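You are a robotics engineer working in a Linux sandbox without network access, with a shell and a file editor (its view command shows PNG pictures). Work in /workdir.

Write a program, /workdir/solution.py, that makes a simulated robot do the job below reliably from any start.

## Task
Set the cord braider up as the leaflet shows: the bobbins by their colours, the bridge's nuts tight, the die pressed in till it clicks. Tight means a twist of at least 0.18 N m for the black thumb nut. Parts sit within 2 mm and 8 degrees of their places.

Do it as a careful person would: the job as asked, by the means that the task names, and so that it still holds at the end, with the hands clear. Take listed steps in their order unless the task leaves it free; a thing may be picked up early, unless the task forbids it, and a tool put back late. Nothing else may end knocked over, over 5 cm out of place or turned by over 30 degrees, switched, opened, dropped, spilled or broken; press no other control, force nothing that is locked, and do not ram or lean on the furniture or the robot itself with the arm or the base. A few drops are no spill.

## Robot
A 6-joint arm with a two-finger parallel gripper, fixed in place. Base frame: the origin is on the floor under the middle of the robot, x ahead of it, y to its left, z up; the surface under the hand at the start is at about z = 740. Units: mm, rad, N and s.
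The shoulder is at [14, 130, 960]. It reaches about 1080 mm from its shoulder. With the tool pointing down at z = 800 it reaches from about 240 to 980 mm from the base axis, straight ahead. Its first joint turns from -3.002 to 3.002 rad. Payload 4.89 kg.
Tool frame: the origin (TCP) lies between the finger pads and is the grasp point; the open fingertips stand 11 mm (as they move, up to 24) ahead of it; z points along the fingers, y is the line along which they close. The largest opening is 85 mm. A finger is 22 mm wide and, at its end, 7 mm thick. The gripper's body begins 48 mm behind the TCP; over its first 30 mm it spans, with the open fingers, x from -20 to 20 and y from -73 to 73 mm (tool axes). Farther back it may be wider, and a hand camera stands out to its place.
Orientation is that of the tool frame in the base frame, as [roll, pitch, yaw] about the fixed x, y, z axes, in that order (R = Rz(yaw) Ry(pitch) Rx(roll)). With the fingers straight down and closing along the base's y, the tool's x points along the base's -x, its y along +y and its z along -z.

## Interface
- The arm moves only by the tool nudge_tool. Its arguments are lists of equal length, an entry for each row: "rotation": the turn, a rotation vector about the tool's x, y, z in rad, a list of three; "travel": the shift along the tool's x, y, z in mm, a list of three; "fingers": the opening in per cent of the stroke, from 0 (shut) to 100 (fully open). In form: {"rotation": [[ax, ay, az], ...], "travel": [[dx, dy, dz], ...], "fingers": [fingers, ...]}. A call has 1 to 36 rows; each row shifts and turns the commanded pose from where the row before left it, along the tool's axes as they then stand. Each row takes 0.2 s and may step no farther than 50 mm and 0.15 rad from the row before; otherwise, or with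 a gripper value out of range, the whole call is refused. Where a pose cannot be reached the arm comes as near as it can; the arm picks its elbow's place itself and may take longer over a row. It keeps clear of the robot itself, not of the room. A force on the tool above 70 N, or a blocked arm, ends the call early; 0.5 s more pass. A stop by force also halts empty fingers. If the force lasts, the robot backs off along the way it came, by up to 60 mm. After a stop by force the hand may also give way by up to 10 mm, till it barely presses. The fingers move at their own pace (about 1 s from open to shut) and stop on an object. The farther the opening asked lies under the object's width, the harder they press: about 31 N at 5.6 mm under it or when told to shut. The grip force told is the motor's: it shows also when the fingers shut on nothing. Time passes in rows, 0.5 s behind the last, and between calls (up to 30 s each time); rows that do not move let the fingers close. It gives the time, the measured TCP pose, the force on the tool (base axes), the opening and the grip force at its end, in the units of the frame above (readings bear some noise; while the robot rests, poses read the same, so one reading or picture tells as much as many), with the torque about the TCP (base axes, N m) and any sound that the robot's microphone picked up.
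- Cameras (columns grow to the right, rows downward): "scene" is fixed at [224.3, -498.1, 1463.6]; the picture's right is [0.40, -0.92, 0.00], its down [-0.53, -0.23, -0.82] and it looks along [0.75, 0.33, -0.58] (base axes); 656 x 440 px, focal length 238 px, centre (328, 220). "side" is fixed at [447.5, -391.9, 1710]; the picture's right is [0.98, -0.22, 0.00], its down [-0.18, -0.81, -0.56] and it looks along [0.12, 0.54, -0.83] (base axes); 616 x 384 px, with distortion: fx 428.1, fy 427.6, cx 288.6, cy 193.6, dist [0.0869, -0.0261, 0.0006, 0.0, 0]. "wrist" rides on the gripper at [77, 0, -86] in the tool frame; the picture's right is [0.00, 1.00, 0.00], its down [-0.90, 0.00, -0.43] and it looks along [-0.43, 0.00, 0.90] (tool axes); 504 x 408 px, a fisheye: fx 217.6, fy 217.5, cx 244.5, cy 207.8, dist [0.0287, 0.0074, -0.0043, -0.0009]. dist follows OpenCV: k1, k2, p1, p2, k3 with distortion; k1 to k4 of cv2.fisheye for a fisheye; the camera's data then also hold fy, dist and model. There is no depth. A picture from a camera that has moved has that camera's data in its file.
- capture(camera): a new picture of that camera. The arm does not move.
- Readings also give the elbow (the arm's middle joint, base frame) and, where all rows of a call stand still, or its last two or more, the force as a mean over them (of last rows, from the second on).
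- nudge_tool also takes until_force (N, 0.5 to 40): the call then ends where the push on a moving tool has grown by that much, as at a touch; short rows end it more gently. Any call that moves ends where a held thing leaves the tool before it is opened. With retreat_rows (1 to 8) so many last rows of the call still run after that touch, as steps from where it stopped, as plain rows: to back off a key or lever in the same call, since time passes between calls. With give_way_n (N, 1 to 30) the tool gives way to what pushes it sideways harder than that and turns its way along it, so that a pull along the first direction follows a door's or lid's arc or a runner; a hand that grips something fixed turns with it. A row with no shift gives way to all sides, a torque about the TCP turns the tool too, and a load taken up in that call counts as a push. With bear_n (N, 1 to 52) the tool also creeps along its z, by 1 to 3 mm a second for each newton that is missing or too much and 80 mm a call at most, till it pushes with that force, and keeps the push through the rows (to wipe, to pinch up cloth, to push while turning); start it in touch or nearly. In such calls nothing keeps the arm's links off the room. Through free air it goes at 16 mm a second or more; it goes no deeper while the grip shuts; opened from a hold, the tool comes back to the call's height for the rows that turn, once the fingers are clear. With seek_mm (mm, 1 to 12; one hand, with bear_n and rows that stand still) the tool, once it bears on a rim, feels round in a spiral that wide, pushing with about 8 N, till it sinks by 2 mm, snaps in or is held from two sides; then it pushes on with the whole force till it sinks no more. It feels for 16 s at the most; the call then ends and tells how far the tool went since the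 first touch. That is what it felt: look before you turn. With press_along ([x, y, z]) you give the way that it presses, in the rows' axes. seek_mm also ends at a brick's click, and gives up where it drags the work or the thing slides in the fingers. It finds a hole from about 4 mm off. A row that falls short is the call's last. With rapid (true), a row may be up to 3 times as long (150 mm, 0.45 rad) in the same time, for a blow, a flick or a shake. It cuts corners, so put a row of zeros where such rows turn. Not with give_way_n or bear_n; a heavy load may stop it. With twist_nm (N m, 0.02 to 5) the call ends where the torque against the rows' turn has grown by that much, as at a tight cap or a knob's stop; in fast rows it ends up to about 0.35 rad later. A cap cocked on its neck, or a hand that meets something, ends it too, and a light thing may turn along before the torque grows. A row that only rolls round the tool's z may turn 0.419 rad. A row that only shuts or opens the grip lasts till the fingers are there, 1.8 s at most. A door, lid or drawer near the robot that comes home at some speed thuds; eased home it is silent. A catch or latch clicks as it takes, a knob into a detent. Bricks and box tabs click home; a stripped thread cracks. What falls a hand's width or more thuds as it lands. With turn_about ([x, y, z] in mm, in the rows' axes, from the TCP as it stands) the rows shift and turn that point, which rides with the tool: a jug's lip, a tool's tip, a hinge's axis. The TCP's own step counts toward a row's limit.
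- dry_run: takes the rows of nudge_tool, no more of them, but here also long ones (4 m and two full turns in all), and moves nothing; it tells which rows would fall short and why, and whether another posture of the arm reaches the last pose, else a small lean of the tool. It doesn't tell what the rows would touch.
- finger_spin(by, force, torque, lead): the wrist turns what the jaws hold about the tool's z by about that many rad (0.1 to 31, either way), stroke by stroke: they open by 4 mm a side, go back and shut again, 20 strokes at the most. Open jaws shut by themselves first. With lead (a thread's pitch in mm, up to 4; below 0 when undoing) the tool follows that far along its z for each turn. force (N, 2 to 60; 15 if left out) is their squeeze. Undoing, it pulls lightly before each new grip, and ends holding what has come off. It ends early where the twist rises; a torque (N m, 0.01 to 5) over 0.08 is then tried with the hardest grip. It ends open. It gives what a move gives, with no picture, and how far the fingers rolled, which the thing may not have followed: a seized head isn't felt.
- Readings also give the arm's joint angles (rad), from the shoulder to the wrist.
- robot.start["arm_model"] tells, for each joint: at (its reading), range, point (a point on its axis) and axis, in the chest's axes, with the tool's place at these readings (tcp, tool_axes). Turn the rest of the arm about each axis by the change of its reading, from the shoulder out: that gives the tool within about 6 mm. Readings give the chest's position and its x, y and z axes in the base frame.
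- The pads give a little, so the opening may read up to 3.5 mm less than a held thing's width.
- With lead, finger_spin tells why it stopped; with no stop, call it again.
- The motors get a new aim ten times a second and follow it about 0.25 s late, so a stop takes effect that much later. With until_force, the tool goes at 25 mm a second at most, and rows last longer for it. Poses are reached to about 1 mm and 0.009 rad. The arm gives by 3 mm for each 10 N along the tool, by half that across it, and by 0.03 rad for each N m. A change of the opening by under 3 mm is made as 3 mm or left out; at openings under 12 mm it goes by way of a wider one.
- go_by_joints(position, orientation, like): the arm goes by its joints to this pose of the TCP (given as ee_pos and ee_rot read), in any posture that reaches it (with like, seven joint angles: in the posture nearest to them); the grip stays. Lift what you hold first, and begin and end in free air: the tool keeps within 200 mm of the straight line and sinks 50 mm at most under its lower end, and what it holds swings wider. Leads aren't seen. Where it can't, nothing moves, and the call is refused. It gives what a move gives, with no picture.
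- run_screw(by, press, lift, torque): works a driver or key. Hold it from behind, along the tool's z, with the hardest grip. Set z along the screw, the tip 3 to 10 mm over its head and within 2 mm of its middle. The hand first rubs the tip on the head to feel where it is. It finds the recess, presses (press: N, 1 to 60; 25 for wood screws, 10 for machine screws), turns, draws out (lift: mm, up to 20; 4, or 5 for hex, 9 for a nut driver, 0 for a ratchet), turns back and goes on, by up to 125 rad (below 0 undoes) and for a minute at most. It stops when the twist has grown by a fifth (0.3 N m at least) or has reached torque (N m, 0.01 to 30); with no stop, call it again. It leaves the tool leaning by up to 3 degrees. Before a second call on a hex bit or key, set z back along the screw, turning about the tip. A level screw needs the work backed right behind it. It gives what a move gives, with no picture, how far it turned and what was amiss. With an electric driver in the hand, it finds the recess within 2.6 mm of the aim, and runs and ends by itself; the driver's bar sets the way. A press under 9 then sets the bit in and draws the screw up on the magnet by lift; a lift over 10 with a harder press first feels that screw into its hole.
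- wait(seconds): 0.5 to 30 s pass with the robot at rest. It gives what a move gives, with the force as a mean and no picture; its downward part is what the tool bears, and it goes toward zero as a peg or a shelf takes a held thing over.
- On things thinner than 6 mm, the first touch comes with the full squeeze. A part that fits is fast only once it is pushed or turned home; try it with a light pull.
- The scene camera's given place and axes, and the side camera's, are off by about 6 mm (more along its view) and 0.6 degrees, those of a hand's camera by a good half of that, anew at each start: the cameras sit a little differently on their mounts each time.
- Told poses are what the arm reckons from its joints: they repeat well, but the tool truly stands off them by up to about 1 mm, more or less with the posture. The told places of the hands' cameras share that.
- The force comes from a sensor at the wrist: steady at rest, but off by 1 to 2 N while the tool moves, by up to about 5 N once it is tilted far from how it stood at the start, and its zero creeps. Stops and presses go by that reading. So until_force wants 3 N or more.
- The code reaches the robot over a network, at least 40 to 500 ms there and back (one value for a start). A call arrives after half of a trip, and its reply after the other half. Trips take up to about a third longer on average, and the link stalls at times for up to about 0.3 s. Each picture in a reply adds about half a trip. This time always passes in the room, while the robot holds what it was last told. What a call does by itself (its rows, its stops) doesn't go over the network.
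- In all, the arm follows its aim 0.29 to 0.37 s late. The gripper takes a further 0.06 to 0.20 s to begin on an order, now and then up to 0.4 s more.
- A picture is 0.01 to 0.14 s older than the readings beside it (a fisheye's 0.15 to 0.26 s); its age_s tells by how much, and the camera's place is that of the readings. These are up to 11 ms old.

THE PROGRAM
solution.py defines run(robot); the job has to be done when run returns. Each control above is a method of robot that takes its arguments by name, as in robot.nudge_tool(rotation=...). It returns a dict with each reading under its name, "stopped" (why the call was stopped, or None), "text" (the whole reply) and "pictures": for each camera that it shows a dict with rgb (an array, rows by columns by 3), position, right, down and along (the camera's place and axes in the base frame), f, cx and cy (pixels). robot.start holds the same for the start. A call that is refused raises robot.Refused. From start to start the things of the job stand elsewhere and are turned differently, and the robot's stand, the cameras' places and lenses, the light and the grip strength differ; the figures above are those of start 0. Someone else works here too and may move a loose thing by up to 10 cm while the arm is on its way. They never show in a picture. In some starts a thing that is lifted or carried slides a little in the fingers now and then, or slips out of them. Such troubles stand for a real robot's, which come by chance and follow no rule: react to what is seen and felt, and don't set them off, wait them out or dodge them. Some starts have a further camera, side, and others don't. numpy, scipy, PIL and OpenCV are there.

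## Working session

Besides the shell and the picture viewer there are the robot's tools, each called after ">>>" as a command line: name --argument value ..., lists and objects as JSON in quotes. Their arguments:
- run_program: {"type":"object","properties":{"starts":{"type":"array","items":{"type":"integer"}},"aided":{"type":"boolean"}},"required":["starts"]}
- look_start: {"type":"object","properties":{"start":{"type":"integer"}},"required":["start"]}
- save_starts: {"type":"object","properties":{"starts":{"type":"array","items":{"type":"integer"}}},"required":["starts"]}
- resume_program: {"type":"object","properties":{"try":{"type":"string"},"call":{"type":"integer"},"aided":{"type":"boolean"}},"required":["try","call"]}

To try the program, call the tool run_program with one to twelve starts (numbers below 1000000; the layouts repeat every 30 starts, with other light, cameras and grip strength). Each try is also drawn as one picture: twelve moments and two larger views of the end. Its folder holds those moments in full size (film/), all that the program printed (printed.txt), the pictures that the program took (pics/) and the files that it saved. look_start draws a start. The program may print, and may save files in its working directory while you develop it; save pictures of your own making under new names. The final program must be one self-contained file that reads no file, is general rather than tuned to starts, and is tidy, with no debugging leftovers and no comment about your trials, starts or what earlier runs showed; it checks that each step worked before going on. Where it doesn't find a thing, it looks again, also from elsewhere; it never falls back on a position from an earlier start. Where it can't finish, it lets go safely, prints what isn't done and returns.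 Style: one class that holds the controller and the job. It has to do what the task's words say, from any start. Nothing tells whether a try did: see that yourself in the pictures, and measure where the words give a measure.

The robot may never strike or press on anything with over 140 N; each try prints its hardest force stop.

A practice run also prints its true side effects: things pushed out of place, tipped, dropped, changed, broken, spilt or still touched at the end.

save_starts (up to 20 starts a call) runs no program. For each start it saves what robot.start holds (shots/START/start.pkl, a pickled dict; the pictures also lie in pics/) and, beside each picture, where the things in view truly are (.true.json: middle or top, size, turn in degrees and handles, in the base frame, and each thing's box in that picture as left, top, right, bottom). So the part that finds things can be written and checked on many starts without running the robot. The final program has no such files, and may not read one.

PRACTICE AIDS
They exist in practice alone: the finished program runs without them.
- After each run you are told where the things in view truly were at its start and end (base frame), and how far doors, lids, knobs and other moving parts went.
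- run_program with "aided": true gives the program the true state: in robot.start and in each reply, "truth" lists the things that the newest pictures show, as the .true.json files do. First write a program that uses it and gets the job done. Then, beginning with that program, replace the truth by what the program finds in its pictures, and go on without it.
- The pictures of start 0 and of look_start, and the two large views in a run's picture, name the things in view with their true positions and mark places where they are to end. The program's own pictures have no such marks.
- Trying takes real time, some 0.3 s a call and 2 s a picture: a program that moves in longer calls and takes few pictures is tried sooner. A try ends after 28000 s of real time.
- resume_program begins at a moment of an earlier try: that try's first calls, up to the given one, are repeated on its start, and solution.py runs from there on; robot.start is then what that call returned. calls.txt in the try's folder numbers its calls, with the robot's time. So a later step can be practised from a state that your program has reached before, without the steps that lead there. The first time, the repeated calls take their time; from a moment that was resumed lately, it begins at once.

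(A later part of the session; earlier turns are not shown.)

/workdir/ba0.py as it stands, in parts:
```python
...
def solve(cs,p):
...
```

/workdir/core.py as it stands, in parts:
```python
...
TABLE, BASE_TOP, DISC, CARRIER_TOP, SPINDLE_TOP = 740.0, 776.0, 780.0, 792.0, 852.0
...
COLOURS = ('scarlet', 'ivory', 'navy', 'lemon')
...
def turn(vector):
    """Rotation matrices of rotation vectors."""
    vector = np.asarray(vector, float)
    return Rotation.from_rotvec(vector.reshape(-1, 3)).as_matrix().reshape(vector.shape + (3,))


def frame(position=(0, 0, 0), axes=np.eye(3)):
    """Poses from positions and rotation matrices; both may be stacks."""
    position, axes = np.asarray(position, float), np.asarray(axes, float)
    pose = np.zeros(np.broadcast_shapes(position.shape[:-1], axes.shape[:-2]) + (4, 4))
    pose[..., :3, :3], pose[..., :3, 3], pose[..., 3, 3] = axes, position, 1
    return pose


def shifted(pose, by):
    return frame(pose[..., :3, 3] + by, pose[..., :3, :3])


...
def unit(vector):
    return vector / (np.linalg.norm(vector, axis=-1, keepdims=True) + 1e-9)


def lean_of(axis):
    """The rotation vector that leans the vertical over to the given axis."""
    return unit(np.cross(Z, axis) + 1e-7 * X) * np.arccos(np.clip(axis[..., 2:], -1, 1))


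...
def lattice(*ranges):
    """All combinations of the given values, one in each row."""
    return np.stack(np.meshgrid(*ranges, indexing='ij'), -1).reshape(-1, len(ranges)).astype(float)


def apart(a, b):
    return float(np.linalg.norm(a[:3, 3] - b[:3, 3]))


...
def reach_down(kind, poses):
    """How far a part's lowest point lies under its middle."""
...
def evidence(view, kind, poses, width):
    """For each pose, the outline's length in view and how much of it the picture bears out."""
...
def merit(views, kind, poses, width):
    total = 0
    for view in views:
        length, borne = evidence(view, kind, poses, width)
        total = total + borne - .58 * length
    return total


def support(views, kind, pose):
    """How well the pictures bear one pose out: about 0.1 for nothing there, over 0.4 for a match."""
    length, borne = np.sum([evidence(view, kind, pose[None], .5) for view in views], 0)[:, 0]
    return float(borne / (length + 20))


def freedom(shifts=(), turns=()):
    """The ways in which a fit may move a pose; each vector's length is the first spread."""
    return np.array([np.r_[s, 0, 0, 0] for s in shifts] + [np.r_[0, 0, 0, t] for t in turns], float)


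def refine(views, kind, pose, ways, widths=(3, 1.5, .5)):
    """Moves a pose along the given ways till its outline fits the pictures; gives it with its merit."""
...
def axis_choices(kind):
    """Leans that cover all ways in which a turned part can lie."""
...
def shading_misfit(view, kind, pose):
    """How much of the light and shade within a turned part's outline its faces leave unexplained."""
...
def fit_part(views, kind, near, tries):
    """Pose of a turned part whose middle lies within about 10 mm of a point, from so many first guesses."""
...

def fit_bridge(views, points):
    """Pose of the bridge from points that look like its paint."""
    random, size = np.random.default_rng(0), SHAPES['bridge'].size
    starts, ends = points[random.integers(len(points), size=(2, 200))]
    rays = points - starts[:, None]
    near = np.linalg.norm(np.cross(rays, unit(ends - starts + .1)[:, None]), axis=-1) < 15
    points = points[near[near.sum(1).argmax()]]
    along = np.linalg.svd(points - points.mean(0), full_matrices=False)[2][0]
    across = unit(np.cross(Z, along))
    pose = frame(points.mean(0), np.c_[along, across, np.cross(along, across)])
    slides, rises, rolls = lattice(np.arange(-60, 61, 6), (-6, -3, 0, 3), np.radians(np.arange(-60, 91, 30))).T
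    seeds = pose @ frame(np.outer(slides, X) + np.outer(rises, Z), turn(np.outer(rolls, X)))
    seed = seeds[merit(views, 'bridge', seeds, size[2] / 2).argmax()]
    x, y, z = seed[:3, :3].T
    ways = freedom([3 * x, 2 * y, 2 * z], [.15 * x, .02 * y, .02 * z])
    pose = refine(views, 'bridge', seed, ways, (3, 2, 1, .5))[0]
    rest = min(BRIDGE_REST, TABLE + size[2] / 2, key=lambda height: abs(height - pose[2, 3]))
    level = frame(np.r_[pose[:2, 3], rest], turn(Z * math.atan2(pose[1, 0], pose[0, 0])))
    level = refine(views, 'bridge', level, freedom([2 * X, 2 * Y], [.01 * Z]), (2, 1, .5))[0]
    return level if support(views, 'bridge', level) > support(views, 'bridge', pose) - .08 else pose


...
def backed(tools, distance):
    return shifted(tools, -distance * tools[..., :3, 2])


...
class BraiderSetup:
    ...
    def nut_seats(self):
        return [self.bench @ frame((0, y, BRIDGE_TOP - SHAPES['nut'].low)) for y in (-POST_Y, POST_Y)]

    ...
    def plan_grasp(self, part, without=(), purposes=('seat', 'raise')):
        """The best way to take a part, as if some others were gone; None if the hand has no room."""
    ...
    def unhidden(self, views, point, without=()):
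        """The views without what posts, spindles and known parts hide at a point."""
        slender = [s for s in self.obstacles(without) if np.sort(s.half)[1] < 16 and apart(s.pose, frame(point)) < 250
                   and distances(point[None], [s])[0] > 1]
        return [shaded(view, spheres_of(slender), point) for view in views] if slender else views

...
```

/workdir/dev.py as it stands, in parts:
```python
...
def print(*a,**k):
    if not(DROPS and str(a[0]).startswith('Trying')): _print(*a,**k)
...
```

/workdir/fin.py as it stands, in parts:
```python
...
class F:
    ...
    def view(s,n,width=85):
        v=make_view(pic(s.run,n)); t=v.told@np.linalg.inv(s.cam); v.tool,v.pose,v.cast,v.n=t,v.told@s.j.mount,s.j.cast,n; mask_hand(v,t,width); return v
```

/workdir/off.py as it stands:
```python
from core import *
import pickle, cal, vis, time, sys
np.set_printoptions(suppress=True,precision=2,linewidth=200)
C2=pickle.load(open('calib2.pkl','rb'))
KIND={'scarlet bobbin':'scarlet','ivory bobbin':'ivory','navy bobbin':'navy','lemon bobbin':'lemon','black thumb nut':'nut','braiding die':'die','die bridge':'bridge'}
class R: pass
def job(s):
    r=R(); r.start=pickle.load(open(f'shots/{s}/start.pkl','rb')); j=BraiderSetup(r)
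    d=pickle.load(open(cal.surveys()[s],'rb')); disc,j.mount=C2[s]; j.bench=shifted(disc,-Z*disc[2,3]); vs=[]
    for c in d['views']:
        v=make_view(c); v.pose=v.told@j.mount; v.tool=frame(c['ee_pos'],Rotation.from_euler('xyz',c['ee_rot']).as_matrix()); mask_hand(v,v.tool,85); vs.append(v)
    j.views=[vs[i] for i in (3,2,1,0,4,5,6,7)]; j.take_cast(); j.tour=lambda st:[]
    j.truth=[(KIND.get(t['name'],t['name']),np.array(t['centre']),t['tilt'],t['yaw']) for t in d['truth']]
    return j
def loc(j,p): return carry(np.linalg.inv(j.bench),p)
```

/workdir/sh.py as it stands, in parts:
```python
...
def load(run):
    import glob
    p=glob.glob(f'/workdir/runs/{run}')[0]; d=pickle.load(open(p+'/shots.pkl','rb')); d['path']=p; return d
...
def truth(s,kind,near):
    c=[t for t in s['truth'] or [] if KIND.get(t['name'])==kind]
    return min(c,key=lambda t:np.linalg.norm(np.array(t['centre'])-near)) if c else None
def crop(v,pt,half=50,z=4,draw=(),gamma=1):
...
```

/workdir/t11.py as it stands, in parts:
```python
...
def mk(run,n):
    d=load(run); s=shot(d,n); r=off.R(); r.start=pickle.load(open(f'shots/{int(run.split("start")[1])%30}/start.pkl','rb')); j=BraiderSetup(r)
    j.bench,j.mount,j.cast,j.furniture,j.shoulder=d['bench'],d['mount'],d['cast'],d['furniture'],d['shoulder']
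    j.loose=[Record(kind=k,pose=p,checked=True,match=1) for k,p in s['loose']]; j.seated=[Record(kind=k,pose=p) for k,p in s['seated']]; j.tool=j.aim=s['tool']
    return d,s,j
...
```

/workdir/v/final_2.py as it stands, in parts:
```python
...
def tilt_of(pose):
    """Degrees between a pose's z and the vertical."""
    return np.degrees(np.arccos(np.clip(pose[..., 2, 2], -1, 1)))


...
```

View /workdir/o.png

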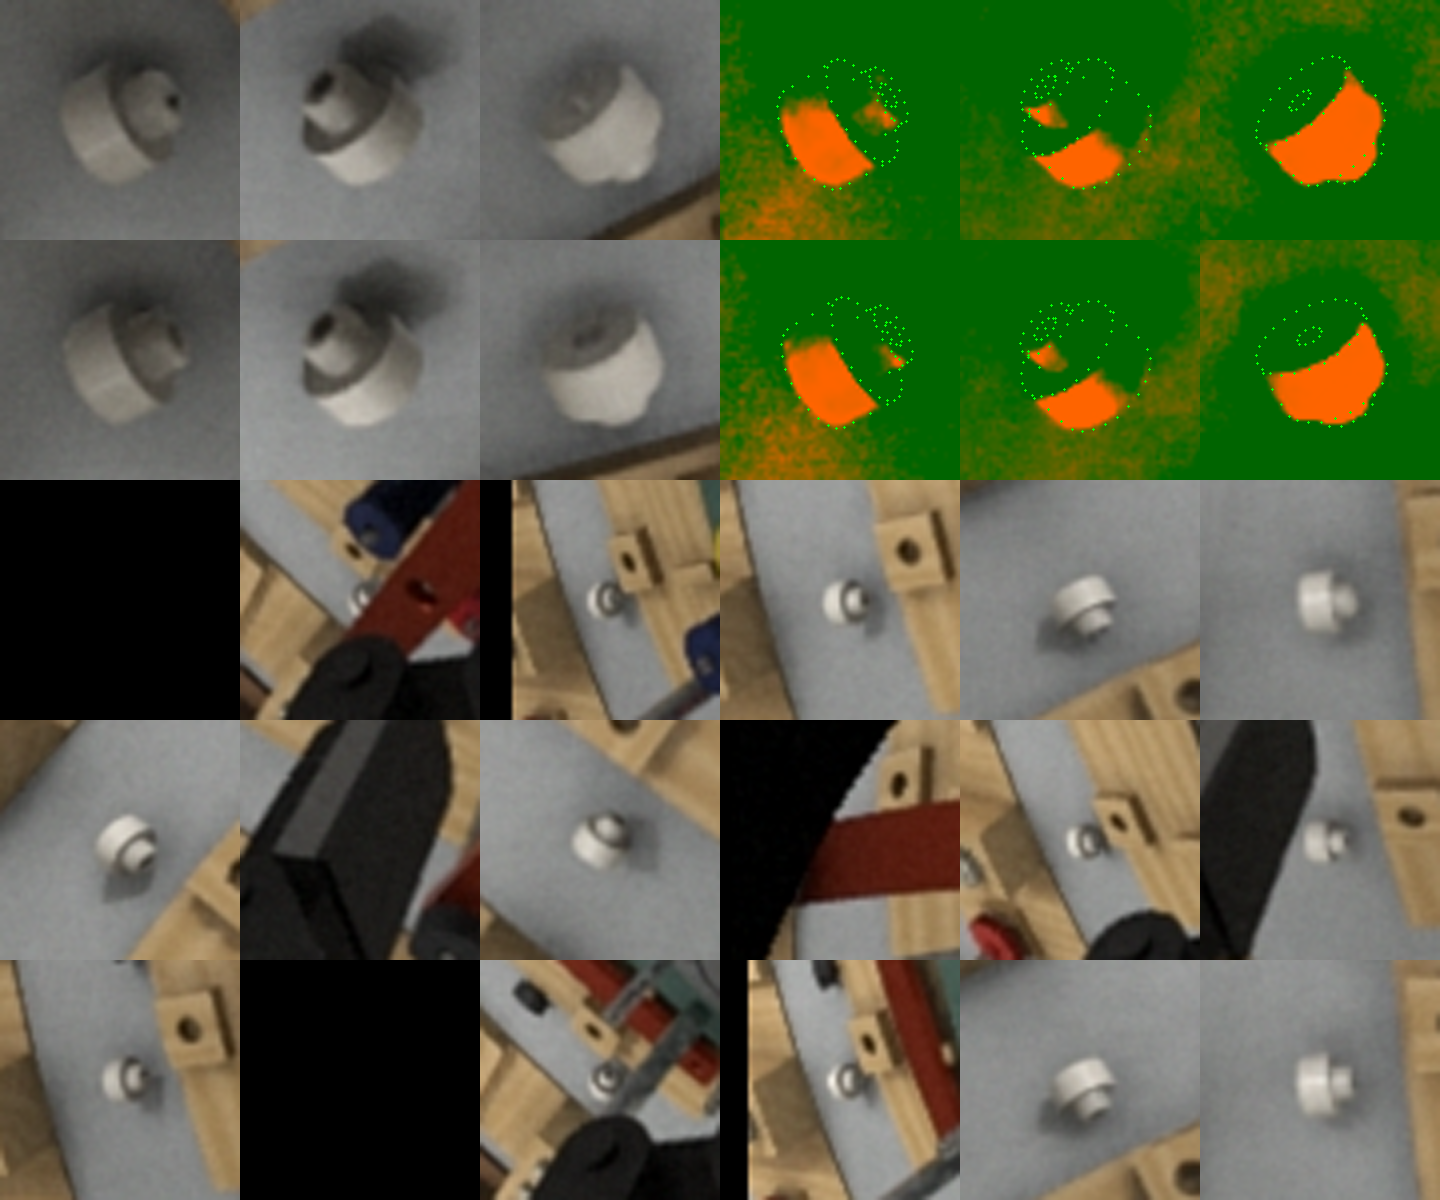

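```bash
cd /workdir && cat > t45.py <<'E'
from fin import *
f=F('049_start186'); j=f.j
L=pickle.load(open('/tmp/l.pkl','rb')); die=L[-1]; mid=die.pose[:3,3]
j.loose=[die]
rng=np.random.default_rng(1)
for group in ((367,370,373),(414,417,420)):
  vs=[f.view(n) for n in group]; un=j.unhidden(vs,mid,[die])
  for k in range(6):
    m=mid+rng.normal(0,2,3)
    pose=fit_part(un,'die',m,16); print(group,pose[:3,3],pose[:3,2],round(support(un,'die',pose),3),round(support([f.view(424,33)],'die',pose),3))
v=f.view(424,33)
for w in (22,28,33,85):
  v=f.view(424,w); print(w,support([v],'die',pose), evidence(v,'die',pose[None],.5))
cv2.imwrite('o.png',np.hstack([crop(v,mid,80,4,[('die',pose,(0,255,0))]),crop(f.view(472,37),mid*0+j.nut_seats()[0][:3,3],80,4)])[...,::-1])
E
OMP_NUM_THREADS=1 python t45.py
```

```text
(367, 370, 373) [703.06 -60.2  751.02] [ 0.15 -0.99  0.01] 0.472 0.51
(367, 370, 373) [703.07 -60.24 751.02] [ 0.16 -0.99  0.01] 0.472 0.513
(367, 370, 373) [703.07 -60.19 751.03] [ 0.16 -0.99  0.01] 0.466 0.522
(367, 370, 373) [703.14 -62.01 751.88] [-0.02 -0.91  0.42] 0.381 0.382
(367, 370, 373) [703.05 -60.22 751.02] [ 0.15 -0.99  0.01] 0.465 0.526
(367, 370, 373) [703.1  -60.23 751.02] [ 0.15 -0.99  0.01] 0.472 0.512
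(414, 417, 420) [703.19 -59.99 751.04] [ 0.15 -0.99  0.01] 0.496 0.476
(414, 417, 420) [703.18 -59.98 751.03] [ 0.15 -0.99  0.01] 0.496 0.477
(414, 417, 420) [703.17 -60.01 751.04] [ 0.15 -0.99  0.01] 0.495 0.479
(414, 417, 420) [703.2  -59.98 751.04] [ 0.15 -0.99  0.01] 0.495 0.474
(414, 417, 420) [703.22 -59.98 751.03] [ 0.15 -0.99  0.01] 0.495 0.478
(414, 417, 420) [703.17 -59.99 751.03] [ 0.14 -0.99  0.01] 0.495 0.488
22 0.4875301122665405 (array([135.83], dtype=float32), array([75.97], dtype=float32))
28 0.48762765526771545 (array([135.83], dtype=float32), array([75.99], dtype=float32))
33 0.48776331543922424 (array([135.83], dtype=float32), array([76.01], dtype=float32))
85 0.4885781407356262 (array([135.83], dtype=float32), array([76.14], dtype=float32))
```

View /workdir/o.png

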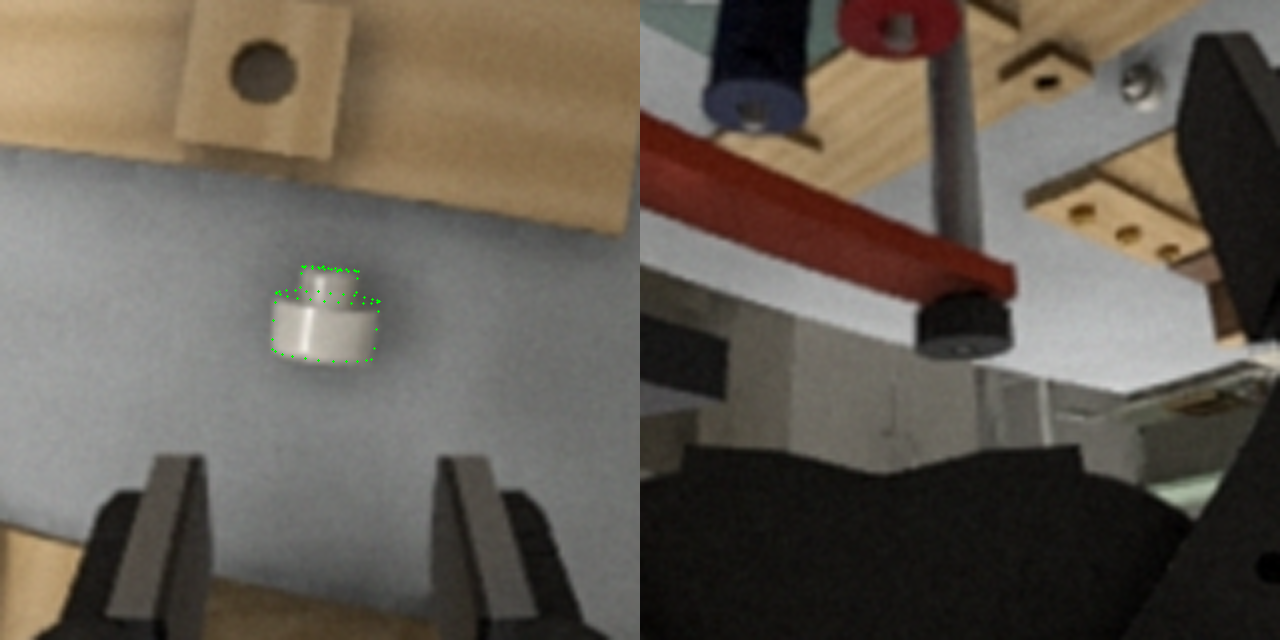

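```bash
cd /workdir && cat > t46.py <<'E'
from fin import *
f=F('049_start186'); j=f.j
L=pickle.load(open('/tmp/l.pkl','rb')); die=L[-1]; mid=die.pose[:3,3]
j.loose=[die]
rng=np.random.default_rng(1)
vs=[f.view(n) for n in (414,417,420)]; un=j.unhidden(vs,mid,[die])
pose=fit_part(un,'die',mid,16)
v=f.view(424,33)
shifts = 2 * turn(lean_of(unit(v.pose[:3, 3] - mid)))[:, :2].T
for k in range(10):
  p=shifted(pose,rng.normal(0,.5,3))
  out=[]
  for widths in ((3,1.5,.5),(2,1,.5),(1,.5)):
    fit,m=refine([v],'die',p,freedom(shifts),widths); out.append((round(apart(fit,pose),1),round(support([v],'die',fit),2),round(m,1)))
  print(round(support([v],'die',p),2),out)
E
OMP_NUM_THREADS=1 python t46.py
```

```text
0.4 [(1.2, 0.58, 12.0), (1.2, 0.58, 12.1), (1.2, 0.58, 11.9)]
0.38 [(1.2, 0.58, 11.9), (1.2, 0.58, 12.0), (1.2, 0.58, 12.0)]
0.43 [(1.2, 0.58, 12.1), (1.2, 0.58, 12.0), (1.2, 0.58, 12.0)]
0.48 [(1.2, 0.58, 12.0), (1.2, 0.58, 11.9), (1.2, 0.58, 12.0)]
0.49 [(1.2, 0.59, 12.4), (1.2, 0.59, 12.5), (1.2, 0.58, 12.3)]
0.47 [(1.2, 0.58, 12.3), (1.2, 0.59, 12.5), (1.2, 0.59, 12.6)]
0.5 [(1.2, 0.58, 12.2), (1.2, 0.58, 12.2), (1.2, 0.58, 12.2)]
0.36 [(1.3, 0.58, 11.7), (1.3, 0.58, 11.6), (1.3, 0.58, 11.6)]
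0.51 [(1.2, 0.59, 12.4), (1.2, 0.59, 12.5), (1.2, 0.59, 12.4)]
0.46 [(1.2, 0.58, 12.1), (1.2, 0.58, 12.2), (1.2, 0.58, 12.0)]
```

```bash
cd /workdir && cat > t47.py <<'E'
from fin import *
f=F('049_start186'); j=f.j
L=pickle.load(open('/tmp/l.pkl','rb')); die=L[-1]; mid=die.pose[:3,3]
j.loose=[die]
vs=[f.view(n) for n in (414,417,420)]; un=j.unhidden(vs,mid,[die])
die.pose=fit_part(un,'die',mid,16); print(die.pose)
j.tool=j.aim=vs[-1].tool
g=j.plan_grasp(die); print(backed(g.tool,65)); print(f.view(424,33).tool)
for n in (367,370,373,414,417,420,465,468,472):
    v=f.view(n); print(n,v.told[:3,3],v.told[:3,2])
for grp in ((367,370,373),(414,417,420),(465,468,472),(462,465,468)):
    vs=[f.view(n) for n in grp]; A=sum(np.eye(3)-np.outer(v.told[:3,2],v.told[:3,2]) for v in vs); b=sum((np.eye(3)-np.outer(v.told[:3,2],v.told[:3,2]))@v.told[:3,3] for v in vs); print(grp,np.linalg.solve(A,b))
E
OMP_NUM_THREADS=1 python t47.py
```

```text
[[  0.99  -0.     0.15 703.19]
 [  0.15   0.01  -0.99 -60.01]
 [ -0.     1.     0.01 751.04]
 [  0.     0.     0.     1.  ]]
[[ -0.14   0.99  -0.04 706.74]
 [  0.96   0.15   0.24 -83.67]
 [  0.25  -0.    -0.97 833.32]
 [  0.     0.     0.     1.  ]]
[[ -0.22   0.97  -0.06 708.17]
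 [  0.94   0.23   0.25 -87.78]
 [  0.26   0.    -0.97 835.97]
 [  0.     0.     0.     1.  ]]
367 [598.2  -1.9 871.8] [ 0.61 -0.35 -0.71]
370 [763.   41.6 871.8] [-0.36 -0.61 -0.71]
373 [ 653.7 -146.6  890.2] [ 0.29  0.5  -0.82]
414 [598.6  -2.6 870.6] [ 0.61 -0.36 -0.71]
417 [763.3  41.7 871.7] [-0.36 -0.61 -0.71]
420 [ 678.6 -156.7  890.7] [ 0.14  0.55 -0.82]
465 [685.2 199.2 994.4] [ 0.57  0.   -0.82]
468 [841.5  95.9 976.2] [-0.35  0.61 -0.71]
472 [867.1 284.4 974.9] [-0.5 -0.5 -0.7]
(367, 370, 373) [702.27 -62.51 751.37]
(414, 417, 420) [702.36 -62.58 750.76]
(465, 468, 472) [781.89 199.55 855.41]
(462, 465, 468) [687.53 165.2  827.7 ]
```

```bash
cd /workdir && nproc && cat > t48.py <<'E'
from fin import *
import time
f=F('049_start186'); j=f.j
L=pickle.load(open('/tmp/l.pkl','rb')); die=L[-1]; mid=die.pose[:3,3]
j.loose=[die]
rng=np.random.default_rng(2)
group=eval(sys.argv[1])
vs=[f.view(n) for n in group]; un=j.unhidden(vs,mid,[die])
for k in range(24):
    m=np.array([702.36,-62.58,750.9])+rng.normal(0,.6,3); t=time.time()
    pose=fit_part(un,'die',m,16); print(group,pose[:3,3],pose[:3,2],round(support(un,'die',pose),3),round(float(merit(un,'die',pose[None],.5)[0]),1),round(sum(shading_misfit(v,'die',pose) for v in un),1),round(time.time()-t,1))
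E
(OMP_NUM_THREADS=1 python t48.py "(367,370,373)" > o1.txt &  OMP_NUM_THREADS=1 python t48.py "(414,417,420)" > o2.txt; wait); cat o1.txt o2.txt
```

```text
2
(367, 370, 373) [703.01 -60.18 751.02] [ 0.16 -0.99  0.01] 0.466 -38.5 16.1 2.5
(367, 370, 373) [703.07 -60.24 751.03] [ 0.15 -0.99  0.01] 0.472 -36.4 16.0 2.5
(367, 370, 373) [702.99 -59.81 751.55] [ 0.13 -0.99 -0.06] 0.445 -48.4 24.1 2.6
(367, 370, 373) [703.06 -60.17 751.02] [ 0.16 -0.99  0.01] 0.467 -38.2 15.6 2.6
(367, 370, 373) [703.   -60.17 751.03] [ 0.15 -0.99  0.01] 0.466 -38.9 16.7 2.6
(367, 370, 373) [702.82 -62.86 752.79] [ 0.17 -0.79  0.59] 0.378 -53.0 48.5 2.5
(367, 370, 373) [703.06 -60.22 751.02] [ 0.15 -0.99  0.01] 0.472 -36.3 15.9 2.6
(367, 370, 373) [703.11 -60.24 751.03] [ 0.15 -0.99  0.01] 0.472 -36.3 16.0 2.6
(367, 370, 373) [703.06 -60.23 751.01] [ 0.16 -0.99  0.  ] 0.466 -38.6 15.4 2.5
(367, 370, 373) [703.48 -60.04 751.09] [ 0.19 -0.98 -0.01] 0.452 -45.0 16.2 2.4
(367, 370, 373) [703.07 -60.2  751.02] [ 0.15 -0.99  0.01] 0.472 -36.3 15.9 2.5
(367, 370, 373) [703.07 -60.25 751.02] [ 0.15 -0.99  0.01] 0.472 -36.4 15.5 2.4
(367, 370, 373) [703.04 -60.19 751.04] [ 0.15 -0.99  0.01] 0.466 -38.8 16.5 2.5
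(367, 370, 373) [703.16 -59.91 751.43] [ 0.13 -0.99 -0.05] 0.448 -46.9 20.7 2.3
(367, 370, 373) [703.04 -60.21 751.02] [ 0.15 -0.99  0.01] 0.466 -38.8 16.3 2.5
(367, 370, 373) [703.09 -60.23 751.02] [ 0.15 -0.99  0.01] 0.472 -36.4 15.7 2.5
(367, 370, 373) [703.06 -60.09 751.16] [ 0.15 -0.99 -0.02] 0.461 -41.1 16.4 2.6
(367, 370, 373) [703.05 -60.25 751.02] [ 0.15 -0.99  0.01] 0.472 -36.4 15.7 2.5
(367, 370, 373) [703.07 -60.23 751.02] [ 0.15 -0.99  0.01] 0.466 -38.8 15.9 2.6
(367, 370, 373) [703.05 -60.18 751.03] [ 0.16 -0.99  0.01] 0.466 -38.5 16.3 2.5
(367, 370, 373) [703.04 -60.19 751.02] [ 0.15 -0.99  0.01] 0.472 -36.2 16.1 2.4
(367, 370, 373) [703.07 -60.23 751.02] [ 0.16 -0.99  0.01] 0.472 -36.3 15.5 2.4
(367, 370, 373) [703.08 -60.23 751.03] [ 0.15 -0.99  0.01] 0.466 -38.8 16.0 2.4
(367, 370, 373) [703.08 -60.23 751.01] [ 0.15 -0.99  0.  ] 0.471 -36.5 15.6 2.4
(414, 417, 420) [703.2  -59.97 751.03] [ 0.15 -0.99  0.01] 0.495 -26.0 17.2 2.6
(414, 417, 420) [703.19 -59.99 751.04] [ 0.15 -0.99  0.01] 0.495 -26.0 17.2 2.5
(414, 417, 420) [703.34 -63.23 753.68] [ 0.21 -0.76  0.61] 0.414 -41.7 57.3 2.6
(414, 417, 420) [703.36 -63.23 753.61] [ 0.2  -0.76  0.61] 0.413 -41.8 57.1 2.5
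(414, 417, 420) [703.18 -60.   751.04] [ 0.15 -0.99  0.01] 0.496 -25.8 17.2 2.7
(414, 417, 420) [703.2  -60.01 751.04] [ 0.15 -0.99  0.01] 0.495 -26.0 17.3 2.5
(414, 417, 420) [703.19 -59.99 751.03] [ 0.15 -0.99  0.01] 0.495 -26.1 17.0 2.5
(414, 417, 420) [703.19 -59.99 751.04] [ 0.15 -0.99  0.01] 0.496 -25.8 17.5 2.5
(414, 417, 420) [703.3  -63.12 753.4 ] [ 0.22 -0.77  0.6 ] 0.41 -43.0 55.9 2.4
(414, 417, 420) [703.19 -59.98 751.03] [ 0.15 -0.99  0.01] 0.495 -26.0 17.1 2.5
(414, 417, 420) [703.19 -59.98 751.04] [ 0.15 -0.99  0.01] 0.495 -25.9 17.3 2.7
(414, 417, 420) [703.18 -59.99 751.04] [ 0.15 -0.99  0.01] 0.496 -25.8 17.4 2.3
(414, 417, 420) [703.41 -62.99 753.41] [ 0.19 -0.78  0.6 ] 0.404 -44.7 55.9 2.6
(414, 417, 420) [703.2  -59.96 751.04] [ 0.15 -0.99  0.01] 0.495 -26.0 17.5 2.4
(414, 417, 420) [703.2  -59.96 751.03] [ 0.15 -0.99  0.01] 0.495 -26.0 17.4 2.6
(414, 417, 420) [703.18 -59.98 751.04] [ 0.15 -0.99  0.01] 0.495 -25.9 17.5 2.4
(414, 417, 420) [703.19 -59.95 751.03] [ 0.14 -0.99  0.01] 0.495 -26.4 17.3 2.5
(414, 417, 420) [703.32 -63.1  753.58] [ 0.21 -0.77  0.6 ] 0.412 -42.2 56.2 2.4
(414, 417, 420) [703.18 -59.97 751.04] [ 0.15 -0.99  0.01] 0.495 -26.0 17.6 2.4
(414, 417, 420) [703.18 -60.01 751.04] [ 0.15 -0.99  0.01] 0.496 -25.9 17.4 2.3
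(414, 417, 420) [703.2  -59.99 751.03] [ 0.15 -0.99  0.01] 0.495 -26.1 16.6 2.4
(414, 417, 420) [703.35 -63.24 753.58] [ 0.21 -0.76  0.61] 0.414 -41.7 57.4 2.4
(414, 417, 420) [703.26 -63.13 753.21] [ 0.2  -0.78  0.59] 0.401 -45.9 56.5 2.5
(414, 417, 420) [703.18 -59.98 751.03] [ 0.15 -0.99  0.01] 0.495 -26.0 17.2 2.4
```

```bash
cd /workdir && cat t34.py && cat dev.py && ls runs/*/shots.pkl | wc -l && ls runs/*/shots.pkl | tail -50 | tr '\n' ' ' && grep -n "fit_part" a_head.py b_job.py
```

```text
from t11 import *
import core
def detail(j,tool,width,laden):
    sol=j.obstacles(); sp=hand_spheres(width)
    if laden: sp=np.r_[sp,spheres_of(solids_of(j.held.kind,j.held.grip))]
    arm,links=posture(tool[None],j.shoulder),arm_spheres()
    c=np.r_[carry(tool,sp[:,:3]),(arm.end[:,None]+links[:,:4]@arm.ways)[0]]; r=np.r_[sp[:,3],links[:,4]]
    g=np.array([gaps(c[:,None],np.zeros(1),[q],300)-r for q in sol]); k,i=np.unravel_index(g.argmin(),g.shape)
    return f'gap {g.min():.1f} solid {k} at {j.on_bench(sol[k].pose).round()} sphere {sp[i].round() if i<len(sp) else ("arm",i-len(sp))} spare {arm.spare[0]:.0f} roll {arm.roll[0]:.2f}'
if __name__=='__main__':
    d,s,j=mk('042_start148',53); j.held=Record(kind='scarlet',grip=s['held'][1],width=30,tilt=0)
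    place=j.plan_spot(); goal=shifted(place,25*Z)@np.linalg.inv(j.held.grip); path,split=j.route(goal,41)
    for p in [j.aim,*path]: print(p[:3,3].round(),j.on_bench(p).round(),tilt_of(p).round(),detail(j,p,30,True))
    print()
    d,s,j=mk('042_start145',106); j.opening=41; j.seated.append(Record(kind='ivory',pose=j.bench@frame((68.4,-28.3,820))))
    part=min([p for p in j.loose if p.kind=='navy'],key=lambda p:apart(p.pose,j.tool)); g=j.plan_grasp(part); path,split=j.route(backed(g.tool,65),41)
    for p in [j.aim,*path]: print(p[:3,3].round(),j.on_bench(p).round(),tilt_of(p).round(),detail(j,p,41,False))


# ======== development logging only
import pickle, time as _time, traceback
np.set_printoptions(suppress=True, precision=2, linewidth=220)
_KIND={'scarlet bobbin':'scarlet','ivory bobbin':'ivory','navy bobbin':'navy','lemon bobbin':'lemon','black thumb nut':'nut','braiding die':'die','die bridge':'bridge'}
class _Spy:
    def __init__(self, robot):
        self._r=robot; self.start=robot.start; self.Refused=robot.Refused; self.n=0; self.t=0; self.truth=robot.start.get('truth'); self.f=open('log.txt','w')
    def log(self,*a):
        print(f'[{self.n} {self.t:.0f}s]',*a,file=self.f,flush=True)
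    def __getattr__(self,name):
        fn=getattr(self._r,name)
        def call(**k):
            self.n+=1
            if self.n>CAP: raise KeyError('cap')
            try: r=fn(**k)
            except self.Refused as e:
                self.log('   REFUSED',name,e); raise
            self.t=r.get('time_s',self.t)
            if r.get('truth'): self.truth=r['truth']
            o={a:b for a,b in k.items() if a not in('rotation','travel','fingers')}
            if name not in('capture','wait') or r.get('heard'):
                self.log('     .',name[:6],len(k.get('travel',[])),k.get('fingers',[''])[0] if 'fingers' in k else '',o or '','pos',np.array(r['ee_pos']),'F',np.array(r['contact_force']),'Tz',r['ft_torque'][2],'w',r['gripper_width'],'g',r['grip_force'],'q6',r['joint angles'][-1],r.get('stopped') or '',('HEARD '+str(r['heard'])) if r.get('heard') else '', {a:r[a] for a in ('fingers rolled','strokes') if a in r} or '')
            return r
        return call
def _short(j,x):
    if isinstance(x,np.ndarray) and x.shape==(4,4):
        return f'{carry(np.linalg.inv(j.bench),x[:3,3]).round(1) if j.bench is not None else x[:3,3]}T{tilt_of(x):.0f}'
    if isinstance(x,Record):
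        return '{'+' '.join(f'{a}={_short(j,b)}' for a,b in vars(x).items() if a in('kind','pose','tool','width','tilt','lift','seats'))+'}'
    if isinstance(x,(tuple,list)): return '('+', '.join(_short(j,y) for y in x[:8])+')'
    if isinstance(x,float): return f'{x:.2f}'
    if isinstance(x,np.ndarray): return str(x.round(2)) if x.size<10 else f'arr{x.shape}'
    return str(x)
DROPS=0 #dict(scarlet=1,ivory=1,navy=1,lemon=1,bridge=2,nut=3,die=2)
SEED=0
CAP=750
class Dev(BraiderSetup):
    def follow(self,path,**o):
        if not hasattr(self,'rng'): self.rng=np.random.default_rng(int(abs(self.tool[:3,3].sum()*10))+SEED); self.dropped={}
        if DROPS and self.held and not o and len(path)>6 and self.stack[-1:]==['hover'] and self.dropped.get(self.held.kind,0)<DROPS.get(self.held.kind,0) and self.rng.random()<(.6 if self.held.kind in COLOURS else 1):
            kind=self.held.kind; self.dropped[kind]=self.dropped.get(kind,0)+1; k=int(self.rng.integers(1,len(path))); path=path[:k+3][:36]
            poses=np.concatenate([self.aim[None],path]); st=np.linalg.inv(poses[:-1])@poses[1:]; k=min(k,len(path)-1)
            self.robot.log('   INJECT drop',kind,'row',k,'of',len(path),_short(self,path[k]))
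            self.note(self.robot.nudge_tool(rotation=Rotation.from_matrix(st[:,:3,:3]).as_rotvec().tolist(),travel=st[:,:3,3].tolist(),fingers=[0.]*k+[(self.held.width+11)/.86]*(len(path)-k)))
            self.opening=self.held.width+11; self.held=None; self.aim=self.tool; raise RuntimeError('injected '+kind)
        return super().follow(path,**o)
    def route(self,goal,opening):
        c=_time.process_time(); path,split=super().route(goal,opening); w=self.held.width if self.held else self.opening; w2=self.held.width if self.held else opening
        P=np.concatenate([self.aim[None],path]); sol=self.obstacles()
        g=np.r_[self.room(P[:split+1],w,sol,self.held,999),self.room(P[split+1:],w2,sol,self.held,999) if split<len(path) else []]; e=posture(P,self.shoulder).ease
        if g.min()<3 or e.min()<0 or _time.process_time()-c>3: self.robot.log('     ROUTE gaps',g.round().astype(int),'ease %.1f %.1f %.1f'%(e[0],e.min(),e[-1]),'cpu%.0f'%(_time.process_time()-c))
        return path,split
    def fit(self,kind,seat):
        try: return self._fit(kind,seat)
        except RuntimeError as e:
            if not DROPS: raise
            self.robot.log('   GAVEUP',kind); print('GAVEUP',kind); self.dump()
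            if kind=='bridge': raise
            self.recover(); self.loose=[p for p in self.loose if p.kind!=kind or self.missing(kind)<0]; self.seated.append(Record(kind=kind,pose=seat,seat=seat,match=1))
    def sees(self,part):
        kind,pose=part.kind,part.pose; r=super().sees(part); v=self.unhidden([self.last],pose[:3,3],[part]); q=pose if r is None else r
        self.robot.log('     sees',kind,r is not None,f'{support(v,kind,q):.2f}',q[:3,3]-pose[:3,3],self.tr(kind,q)); return r
    def review(self):
        if DROPS: return
        n=len(self.seated); seated=list(self.seated); k=len(self.shots); self.recent=[]; super().review()
        self.robot.log('  review',n,len(self.seated),[f'{p.kind}{support(self.unhidden(self.recent[:3],p.pose[:3,3],[p]),p.kind,p.pose):.2f}' for p in seated])
    def __init__(self,robot):
        self.shots=[]; self.stack=[]; super().__init__(robot)
    def tr(self,kind,pose):
        c=[t for t in (self.robot.truth or []) if _KIND.get(t['name'])==kind]
        if not c: return ''
        t=min(c,key=lambda t:np.linalg.norm(np.array(t['centre'])-pose[:3,3]))
        return f"ERR{pose[:3,3]-np.array(t['centre'])} T{tilt_of(pose):.0f}/{t['tilt']}"
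    def look(self):
        v=self.last=super().look(); self.recent=getattr(self,'recent',[])[-8:]+[v]
        cv2.imwrite(f's{self.robot.n}.png',v.rgb.astype(np.uint8)[...,::-1])
        self.shots.append(dict(n=self.robot.n,tag='/'.join(self.stack),told=v.told,tool=v.tool,width=self.width,lens=(v.f,v.fy,v.cx,v.cy,v.dist),truth=self.robot.truth,
            held=self.held and (self.held.kind,self.held.grip.copy()),loose=[(p.kind,p.pose.copy()) for p in self.loose],seated=[(p.kind,p.pose.copy()) for p in self.seated]))
        return v
    def dump(self):
        pickle.dump(dict(shots=self.shots,bench=self.bench,mount=self.mount,cast=self.cast,furniture=self.furniture,shoulder=self.shoulder),open('shots.pkl','wb'))
def _wrap(name):
    base=getattr(BraiderSetup,name)
    def f(self,*a,**k):
        self.stack.append(name); self.dbg=None; c=_time.process_time(); ind=' '*len(self.stack)
        if name in('fit','set_down','make_way','take_off'): self.robot.log(ind+'>>',name,_short(self,a))
        try:
            r=base(self,*a,**k); x=''
            if name=='check_grip' and self.held: x=self.tr(self.held.kind,self.tool@self.held.grip)
            if name=='inspect': x=_short(self,a[0])+self.tr(a[0].kind,a[0].pose)
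            if name=='plan_grasp' and r: x=self.tr(r.part.kind,r.part.pose)
            if name=='is_seated': x=self.tr(a[0],a[1])
            if name=='take_stock': x=f'N={len(self.loose)+len(self.seated)}'+' '.join(f'\n      {_short(self,p)} {getattr(p,"match",0):.2f} {self.tr(p.kind,p.pose)}' for p in self.loose)
            self.robot.log(ind+name,'->',_short(self,r),x,'' if self.dbg is None or name=='read_leaflet' else 'dbg '+_short(self,tuple(d if getattr(d,'shape',0)!=(4,4) else np.r_[d[:3,3],np.degrees(Rotation.from_matrix(d[:3,:3]).as_rotvec())] for d in self.dbg)),f'cpu{_time.process_time()-c:.0f}')
            self.dbg=None
            if name=='fit': self.dump()
            return r
        except RuntimeError as e:
            self.robot.log(ind+name,'RAISED',e,_short(self,self.dbg) if self.dbg is not None else ''); self.dbg=None; raise
        finally: self.stack.pop()
    setattr(Dev,'_fit' if name=='fit' else name,f)
for _n in 'find_braider read_leaflet take_stock look_round inspect pick plan_grasp plan_slide plan_spot check_grip lower set_down hover feel_in tighten press_home recover fit make_way take_off rake plan_rake lay_over turn_bridge'.split():
    if hasattr(BraiderSetup,_n): _wrap(_n)
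_print=print
def print(*a,**k):
    if not(DROPS and str(a[0]).startswith('Trying')): _print(*a,**k)
def run(robot):
    j=Dev(_Spy(robot))
    try: j.run()
    except Exception: print(traceback.format_exc()[-900:]); j.robot.log(traceback.format_exc())
    j.dump(); print('calls',j.robot.n,'time',j.robot.t)
92
runs/034_start34/shots.pkl runs/035_start47/shots.pkl runs/036_start47/shots.pkl runs/037_start47/shots.pkl runs/040_start47/shots.pkl runs/041_start27/shots.pkl runs/041_start4/shots.pkl runs/041_start8/shots.pkl runs/042_start142/shots.pkl runs/042_start143/shots.pkl runs/042_start144/shots.pkl runs/042_start145/shots.pkl runs/042_start146/shots.pkl runs/042_start147/shots.pkl runs/042_start148/shots.pkl runs/042_start149/shots.pkl runs/042_start158/shots.pkl runs/042_start159/shots.pkl runs/042_start167/shots.pkl runs/042_start178/shots.pkl runs/043_start145/shots.pkl runs/043_start148/shots.pkl runs/043_start150/shots.pkl runs/043_start151/shots.pkl runs/043_start152/shots.pkl runs/043_start153/shots.pkl runs/043_start154/shots.pkl runs/043_start155/shots.pkl runs/043_start156/shots.pkl runs/043_start157/shots.pkl runs/043_start160/shots.pkl runs/043_start161/shots.pkl runs/044_start28/shots.pkl runs/045_start129/shots.pkl runs/045_start152/shots.pkl runs/045_start28/shots.pkl runs/046_start152/shots.pkl runs/047_start162/shots.pkl runs/047_start163/shots.pkl runs/047_start164/shots.pkl runs/047_start165/shots.pkl runs/047_start166/shots.pkl runs/047_start168/shots.pkl runs/047_start169/shots.pkl runs/047_start170/shots.pkl runs/047_start171/shots.pkl runs/047_start172/shots.pkl runs/047_start173/shots.pkl runs/047_start174/shots.pkl runs/048_start168/shots.pkl a_head.py:439:def fit_part(views, kind, near, tries):
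b_job.py:528:            pose = fit_part(views, kind, point, 3)
b_job.py:584:                part.pose = fit_part(views, part.kind, middle, 16)
```

```bash
cd /workdir && python - <<'E'
s=open('a_head.py').read()
a=s.index('def fit_part('); b=s.index('def fit_bridge(')
new='''def fit_part(views, kind, near, tries):
    """Pose of a turned part whose middle lies within about 10 mm of a point, from so many first guesses.

    With many guesses, the best fit is then tried again at other leans.
    """
    size = 5.0 if kind in COLOURS else 3.0

    def rated(pose, score):
        sunk = max(TABLE + reach_down(kind, pose) - pose[2, 3], 0)
        misfit = sum(shading_misfit(view, kind, pose) for view in views if kind not in COLOURS)
        return Record(pose=shifted(pose, Z * sunk), worth=score - 30 * max(sunk - 3, 0) - misfit)

    def fitted(seed, widths):
        return rated(*refine(views, kind, seed, freedom(.5 * size * np.eye(3), .17 * seed[:3, :2].T), widths))

    for _ in range(2):
        poses = frame(near + size * lattice((-1, 0, 1), (-1, 0, 1), (-1, 0, 1)), axis_choices(kind)[:, None])
        poses[..., 2, 3] = np.maximum(poses[..., 2, 3], TABLE + reach_down(kind, poses))
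        merits = np.array([merit(views, kind, row, .8 * size) for row in poses])
        seeds = poses[np.arange(len(poses)), merits.argmax(1)]
        ranked = seeds[np.argsort(-merits.max(1))]
        near = ranked[:8, :3, 3].mean(0)
    upright, score = refine(views, kind, seeds[0], freedom(.6 * size * np.eye(3)))
    bonus = .02 * sum(evidence(view, kind, upright[None], .5)[0][0] for view in views)
    fits, tried = [rated(upright, score + bonus)], []
    for seed in ranked:
        if len(tried) < tries and all(seed[:3, 2] @ axis < .8 for axis in tried):
            tried.append(seed[:3, 2])
            fits.append(fitted(seed, (3, 1.5, .5)))
    for lean in (.6, .3)[:tries // 8]:
        best = max(fits, key=lambda fit: fit.worth).pose
        for seed in best @ frame(axes=turn(lean * turn(np.outer(np.radians(np.arange(0, 360, 60)), Z)) @ X)):
            fits.append(fitted(seed, (1.5, 1, .5)))
    return max(fits, key=lambda fit: fit.worth).pose


'''
open('a_head.py','w').write(s[:a]+new+s[b:])
E
cat a_head.py b_job.py > core.py; (OMP_NUM_THREADS=1 python t48.py "(367,370,373)" > o1.txt &  OMP_NUM_THREADS=1 python t48.py "(414,417,420)" > o2.txt; wait); cat o1.txt o2.txt; cmp solution.py v/final_2.py && echo solution-unchanged
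```

```text
(367, 370, 373) [703.07 -60.21 751.02] [ 0.16 -0.99  0.01] 0.466 -38.5 15.7 3.8
(367, 370, 373) [703.11 -60.25 751.01] [ 0.15 -0.99  0.  ] 0.471 -36.5 15.4 3.7
(367, 370, 373) [703.12 -60.25 751.02] [ 0.16 -0.99  0.01] 0.469 -37.3 15.1 3.9
(367, 370, 373) [703.03 -60.18 751.02] [ 0.16 -0.99  0.01] 0.467 -38.2 15.6 3.8
(367, 370, 373) [703.07 -60.24 751.03] [ 0.15 -0.99  0.01] 0.465 -39.0 15.8 3.9
(367, 370, 373) [703.1  -60.28 751.05] [ 0.15 -0.99  0.02] 0.47 -36.6 15.9 3.9
(367, 370, 373) [703.07 -60.23 751.02] [ 0.16 -0.99  0.01] 0.471 -36.4 15.6 3.9
(367, 370, 373) [703.08 -60.24 751.02] [ 0.16 -0.99  0.01] 0.471 -36.6 15.6 3.8
(367, 370, 373) [703.05 -60.25 751.03] [ 0.15 -0.99  0.01] 0.466 -38.9 15.6 3.7
(367, 370, 373) [703.13 -60.23 751.02] [ 0.16 -0.99  0.01] 0.468 -37.6 15.3 3.9
(367, 370, 373) [703.1  -60.22 751.02] [ 0.16 -0.99  0.01] 0.471 -36.4 15.6 3.8
(367, 370, 373) [703.1  -60.24 751.01] [ 0.16 -0.99  0.  ] 0.472 -36.4 15.4 3.8
(367, 370, 373) [703.05 -60.22 751.01] [ 0.16 -0.99  0.  ] 0.467 -38.5 15.6 3.7
(367, 370, 373) [703.15 -60.25 751.01] [ 0.16 -0.99  0.  ] 0.474 -35.4 15.3 3.5
(367, 370, 373) [703.1  -60.26 751.04] [ 0.15 -0.99  0.01] 0.466 -38.8 15.4 3.5
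(367, 370, 373) [703.08 -60.23 751.02] [ 0.16 -0.99  0.01] 0.472 -36.2 15.4 3.5
(367, 370, 373) [703.16 -60.24 751.02] [ 0.16 -0.99  0.01] 0.468 -37.7 15.3 3.4
(367, 370, 373) [703.09 -60.23 751.02] [ 0.16 -0.99  0.01] 0.472 -36.3 15.6 3.4
(367, 370, 373) [703.05 -60.19 751.02] [ 0.16 -0.99  0.01] 0.467 -38.2 15.7 3.6
(367, 370, 373) [703.07 -60.22 751.03] [ 0.16 -0.99  0.01] 0.466 -38.6 15.9 3.5
(367, 370, 373) [703.12 -60.23 751.02] [ 0.16 -0.99  0.01] 0.472 -36.4 15.5 4.1
(367, 370, 373) [703.13 -60.23 751.01] [ 0.16 -0.99  0.  ] 0.472 -36.4 15.4 4.0
(367, 370, 373) [703.05 -60.19 751.01] [ 0.16 -0.99  0.  ] 0.467 -38.3 15.7 2.9
(367, 370, 373) [703.09 -60.23 751.01] [ 0.16 -0.99  0.  ] 0.471 -36.4 15.4 3.5
(414, 417, 420) [703.26 -60.03 751.02] [ 0.15 -0.99  0.01] 0.494 -26.4 15.9 4.0
(414, 417, 420) [703.19 -59.97 751.02] [ 0.16 -0.99  0.01] 0.495 -26.2 16.5 3.7
(414, 417, 420) [703.23 -60.18 751.08] [ 0.13 -0.99  0.03] 0.494 -26.5 19.2 3.9
(414, 417, 420) [703.21 -60.13 751.08] [ 0.13 -0.99  0.03] 0.494 -26.5 20.2 3.7
(414, 417, 420) [703.17 -60.   751.03] [ 0.16 -0.99  0.01] 0.495 -26.2 16.6 4.1
(414, 417, 420) [703.2  -59.97 751.02] [ 0.16 -0.99  0.01] 0.495 -26.1 16.2 3.6
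(414, 417, 420) [703.22 -59.95 751.01] [ 0.16 -0.99  0.  ] 0.494 -26.4 16.0 4.0
(414, 417, 420) [703.19 -59.96 751.02] [ 0.16 -0.99  0.01] 0.495 -26.1 16.5 3.8
(414, 417, 420) [703.24 -60.1  751.08] [ 0.13 -0.99  0.03] 0.494 -26.6 19.3 3.8
(414, 417, 420) [703.21 -59.97 751.03] [ 0.16 -0.99  0.01] 0.495 -26.2 16.0 3.7
(414, 417, 420) [703.19 -59.97 751.03] [ 0.16 -0.99  0.01] 0.496 -25.9 16.9 3.7
(414, 417, 420) [703.19 -59.97 751.03] [ 0.16 -0.99  0.01] 0.495 -26.0 16.8 3.7
(414, 417, 420) [703.23 -60.15 751.1 ] [ 0.13 -0.99  0.03] 0.495 -26.3 21.7 3.7
(414, 417, 420) [703.19 -60.02 751.02] [ 0.15 -0.99  0.01] 0.495 -26.2 16.1 3.6
(414, 417, 420) [703.16 -60.02 751.03] [ 0.15 -0.99  0.01] 0.495 -26.1 16.5 3.6
(414, 417, 420) [703.18 -59.96 751.02] [ 0.16 -0.99  0.01] 0.495 -26.3 16.0 3.6
(414, 417, 420) [703.2  -59.99 751.03] [ 0.14 -0.99  0.01] 0.495 -26.0 17.1 3.3
(414, 417, 420) [703.25 -60.17 751.09] [ 0.13 -0.99  0.03] 0.495 -26.2 20.7 3.5
(414, 417, 420) [703.25 -59.96 751.02] [ 0.16 -0.99  0.01] 0.495 -26.2 16.2 3.7
(414, 417, 420) [703.19 -60.   751.04] [ 0.15 -0.99  0.01] 0.496 -25.9 17.2 3.6
(414, 417, 420) [703.2  -59.99 751.03] [ 0.15 -0.99  0.01] 0.495 -26.1 16.6 4.1
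(414, 417, 420) [703.23 -60.14 751.09] [ 0.13 -0.99  0.03] 0.495 -26.3 20.3 4.1
(414, 417, 420) [703.26 -60.15 751.08] [ 0.13 -0.99  0.03] 0.494 -26.6 19.8 2.9
(414, 417, 420) [703.21 -59.98 751.03] [ 0.15 -0.99  0.01] 0.495 -26.0 17.0 3.5
solution-unchanged
```

```bash
cd /workdir && cat > t49.py <<'E'
from t11 import *
import glob, importlib.util, time
spec=importlib.util.spec_from_file_location('old','v/final_2.py'); old=importlib.util.module_from_spec(spec); spec.loader.exec_module(old)
runs=[p.split('/')[1] for p in sorted(glob.glob('runs/0[34]*/shots.pkl'))]; runs=[r for r in runs if r>='041'][int(sys.argv[1])::2]
t0=time.time(); N=D=0
for run in runs[::-1]:
    d=load(run); S=d['shots']; i=0; groups=[]
    while i<len(S):
        if S[i]['tag'].endswith('inspect'):
            k=i
            while k<len(S) and k-i<3 and S[k]['tag'].endswith('inspect'): k+=1
            if k-i==3: groups.append(S[i:k])
            i=k
        else: i+=1
    for g in groups[:6]:
        if time.time()-t0>540: break
        try:
            _,s,j=mk(run,g[0]['n']); vs=[view(d,q) for q in g]
        except Exception as e: print('skip',run,e); break
        A=sum(np.eye(3)-np.outer(v.told[:3,2],v.told[:3,2]) for v in vs); b=sum((np.eye(3)-np.outer(v.told[:3,2],v.told[:3,2]))@v.told[:3,3] for v in vs); c=np.linalg.solve(A,b)
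        if not j.loose: continue
        part=min(j.loose,key=lambda p:np.linalg.norm(p.pose[:3,3]-c)); mid=part.pose[:3,3]
        if part.kind=='bridge' or np.linalg.norm(mid-c)>8: continue
        un=j.unhidden(vs,mid,[part]); a=old.fit_part(un,part.kind,mid,16); b=fit_part(un,part.kind,mid,16); N+=1
        ang=np.degrees(np.arccos(min(abs(a[:3,2]@b[:3,2]) if part.kind in COLOURS else a[:3,2]@b[:3,2],1)))
        if apart(a,b)>.8 or ang>4:
            D+=1; t=truth(g[-1],part.kind,mid)
            print(run,g[0]['n'],part.kind,f'd{apart(a,b):.1f} ang{ang:.0f} tilt {tilt_of(a):.0f}->{tilt_of(b):.0f} sup {support(un,part.kind,a):.2f}->{support(un,part.kind,b):.2f}',t and (t['tilt'],np.linalg.norm(a[:3,3]-t['centre']).round(1),np.linalg.norm(b[:3,3]-t['centre']).round(1)),flush=True)
print(N,D)
E
(OMP_NUM_THREADS=1 python t49.py 0 > o1.txt 2>&1 &  OMP_NUM_THREADS=1 python t49.py 1 > o2.txt 2>&1; wait); cat o1.txt o2.txt
```

```text
048_start168 28 die d2.8 ang35 tilt 61->92 sup 0.43->0.37 (90, np.float64(2.5), np.float64(1.2))
048_start168 78 die d1.5 ang17 tilt 75->91 sup 0.40->0.42 (90, np.float64(1.6), np.float64(1.0))
97 2
047_start168 319 die d0.7 ang8 tilt 84->92 sup 0.40->0.39 (90, np.float64(1.5), np.float64(1.2))
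92 1
```

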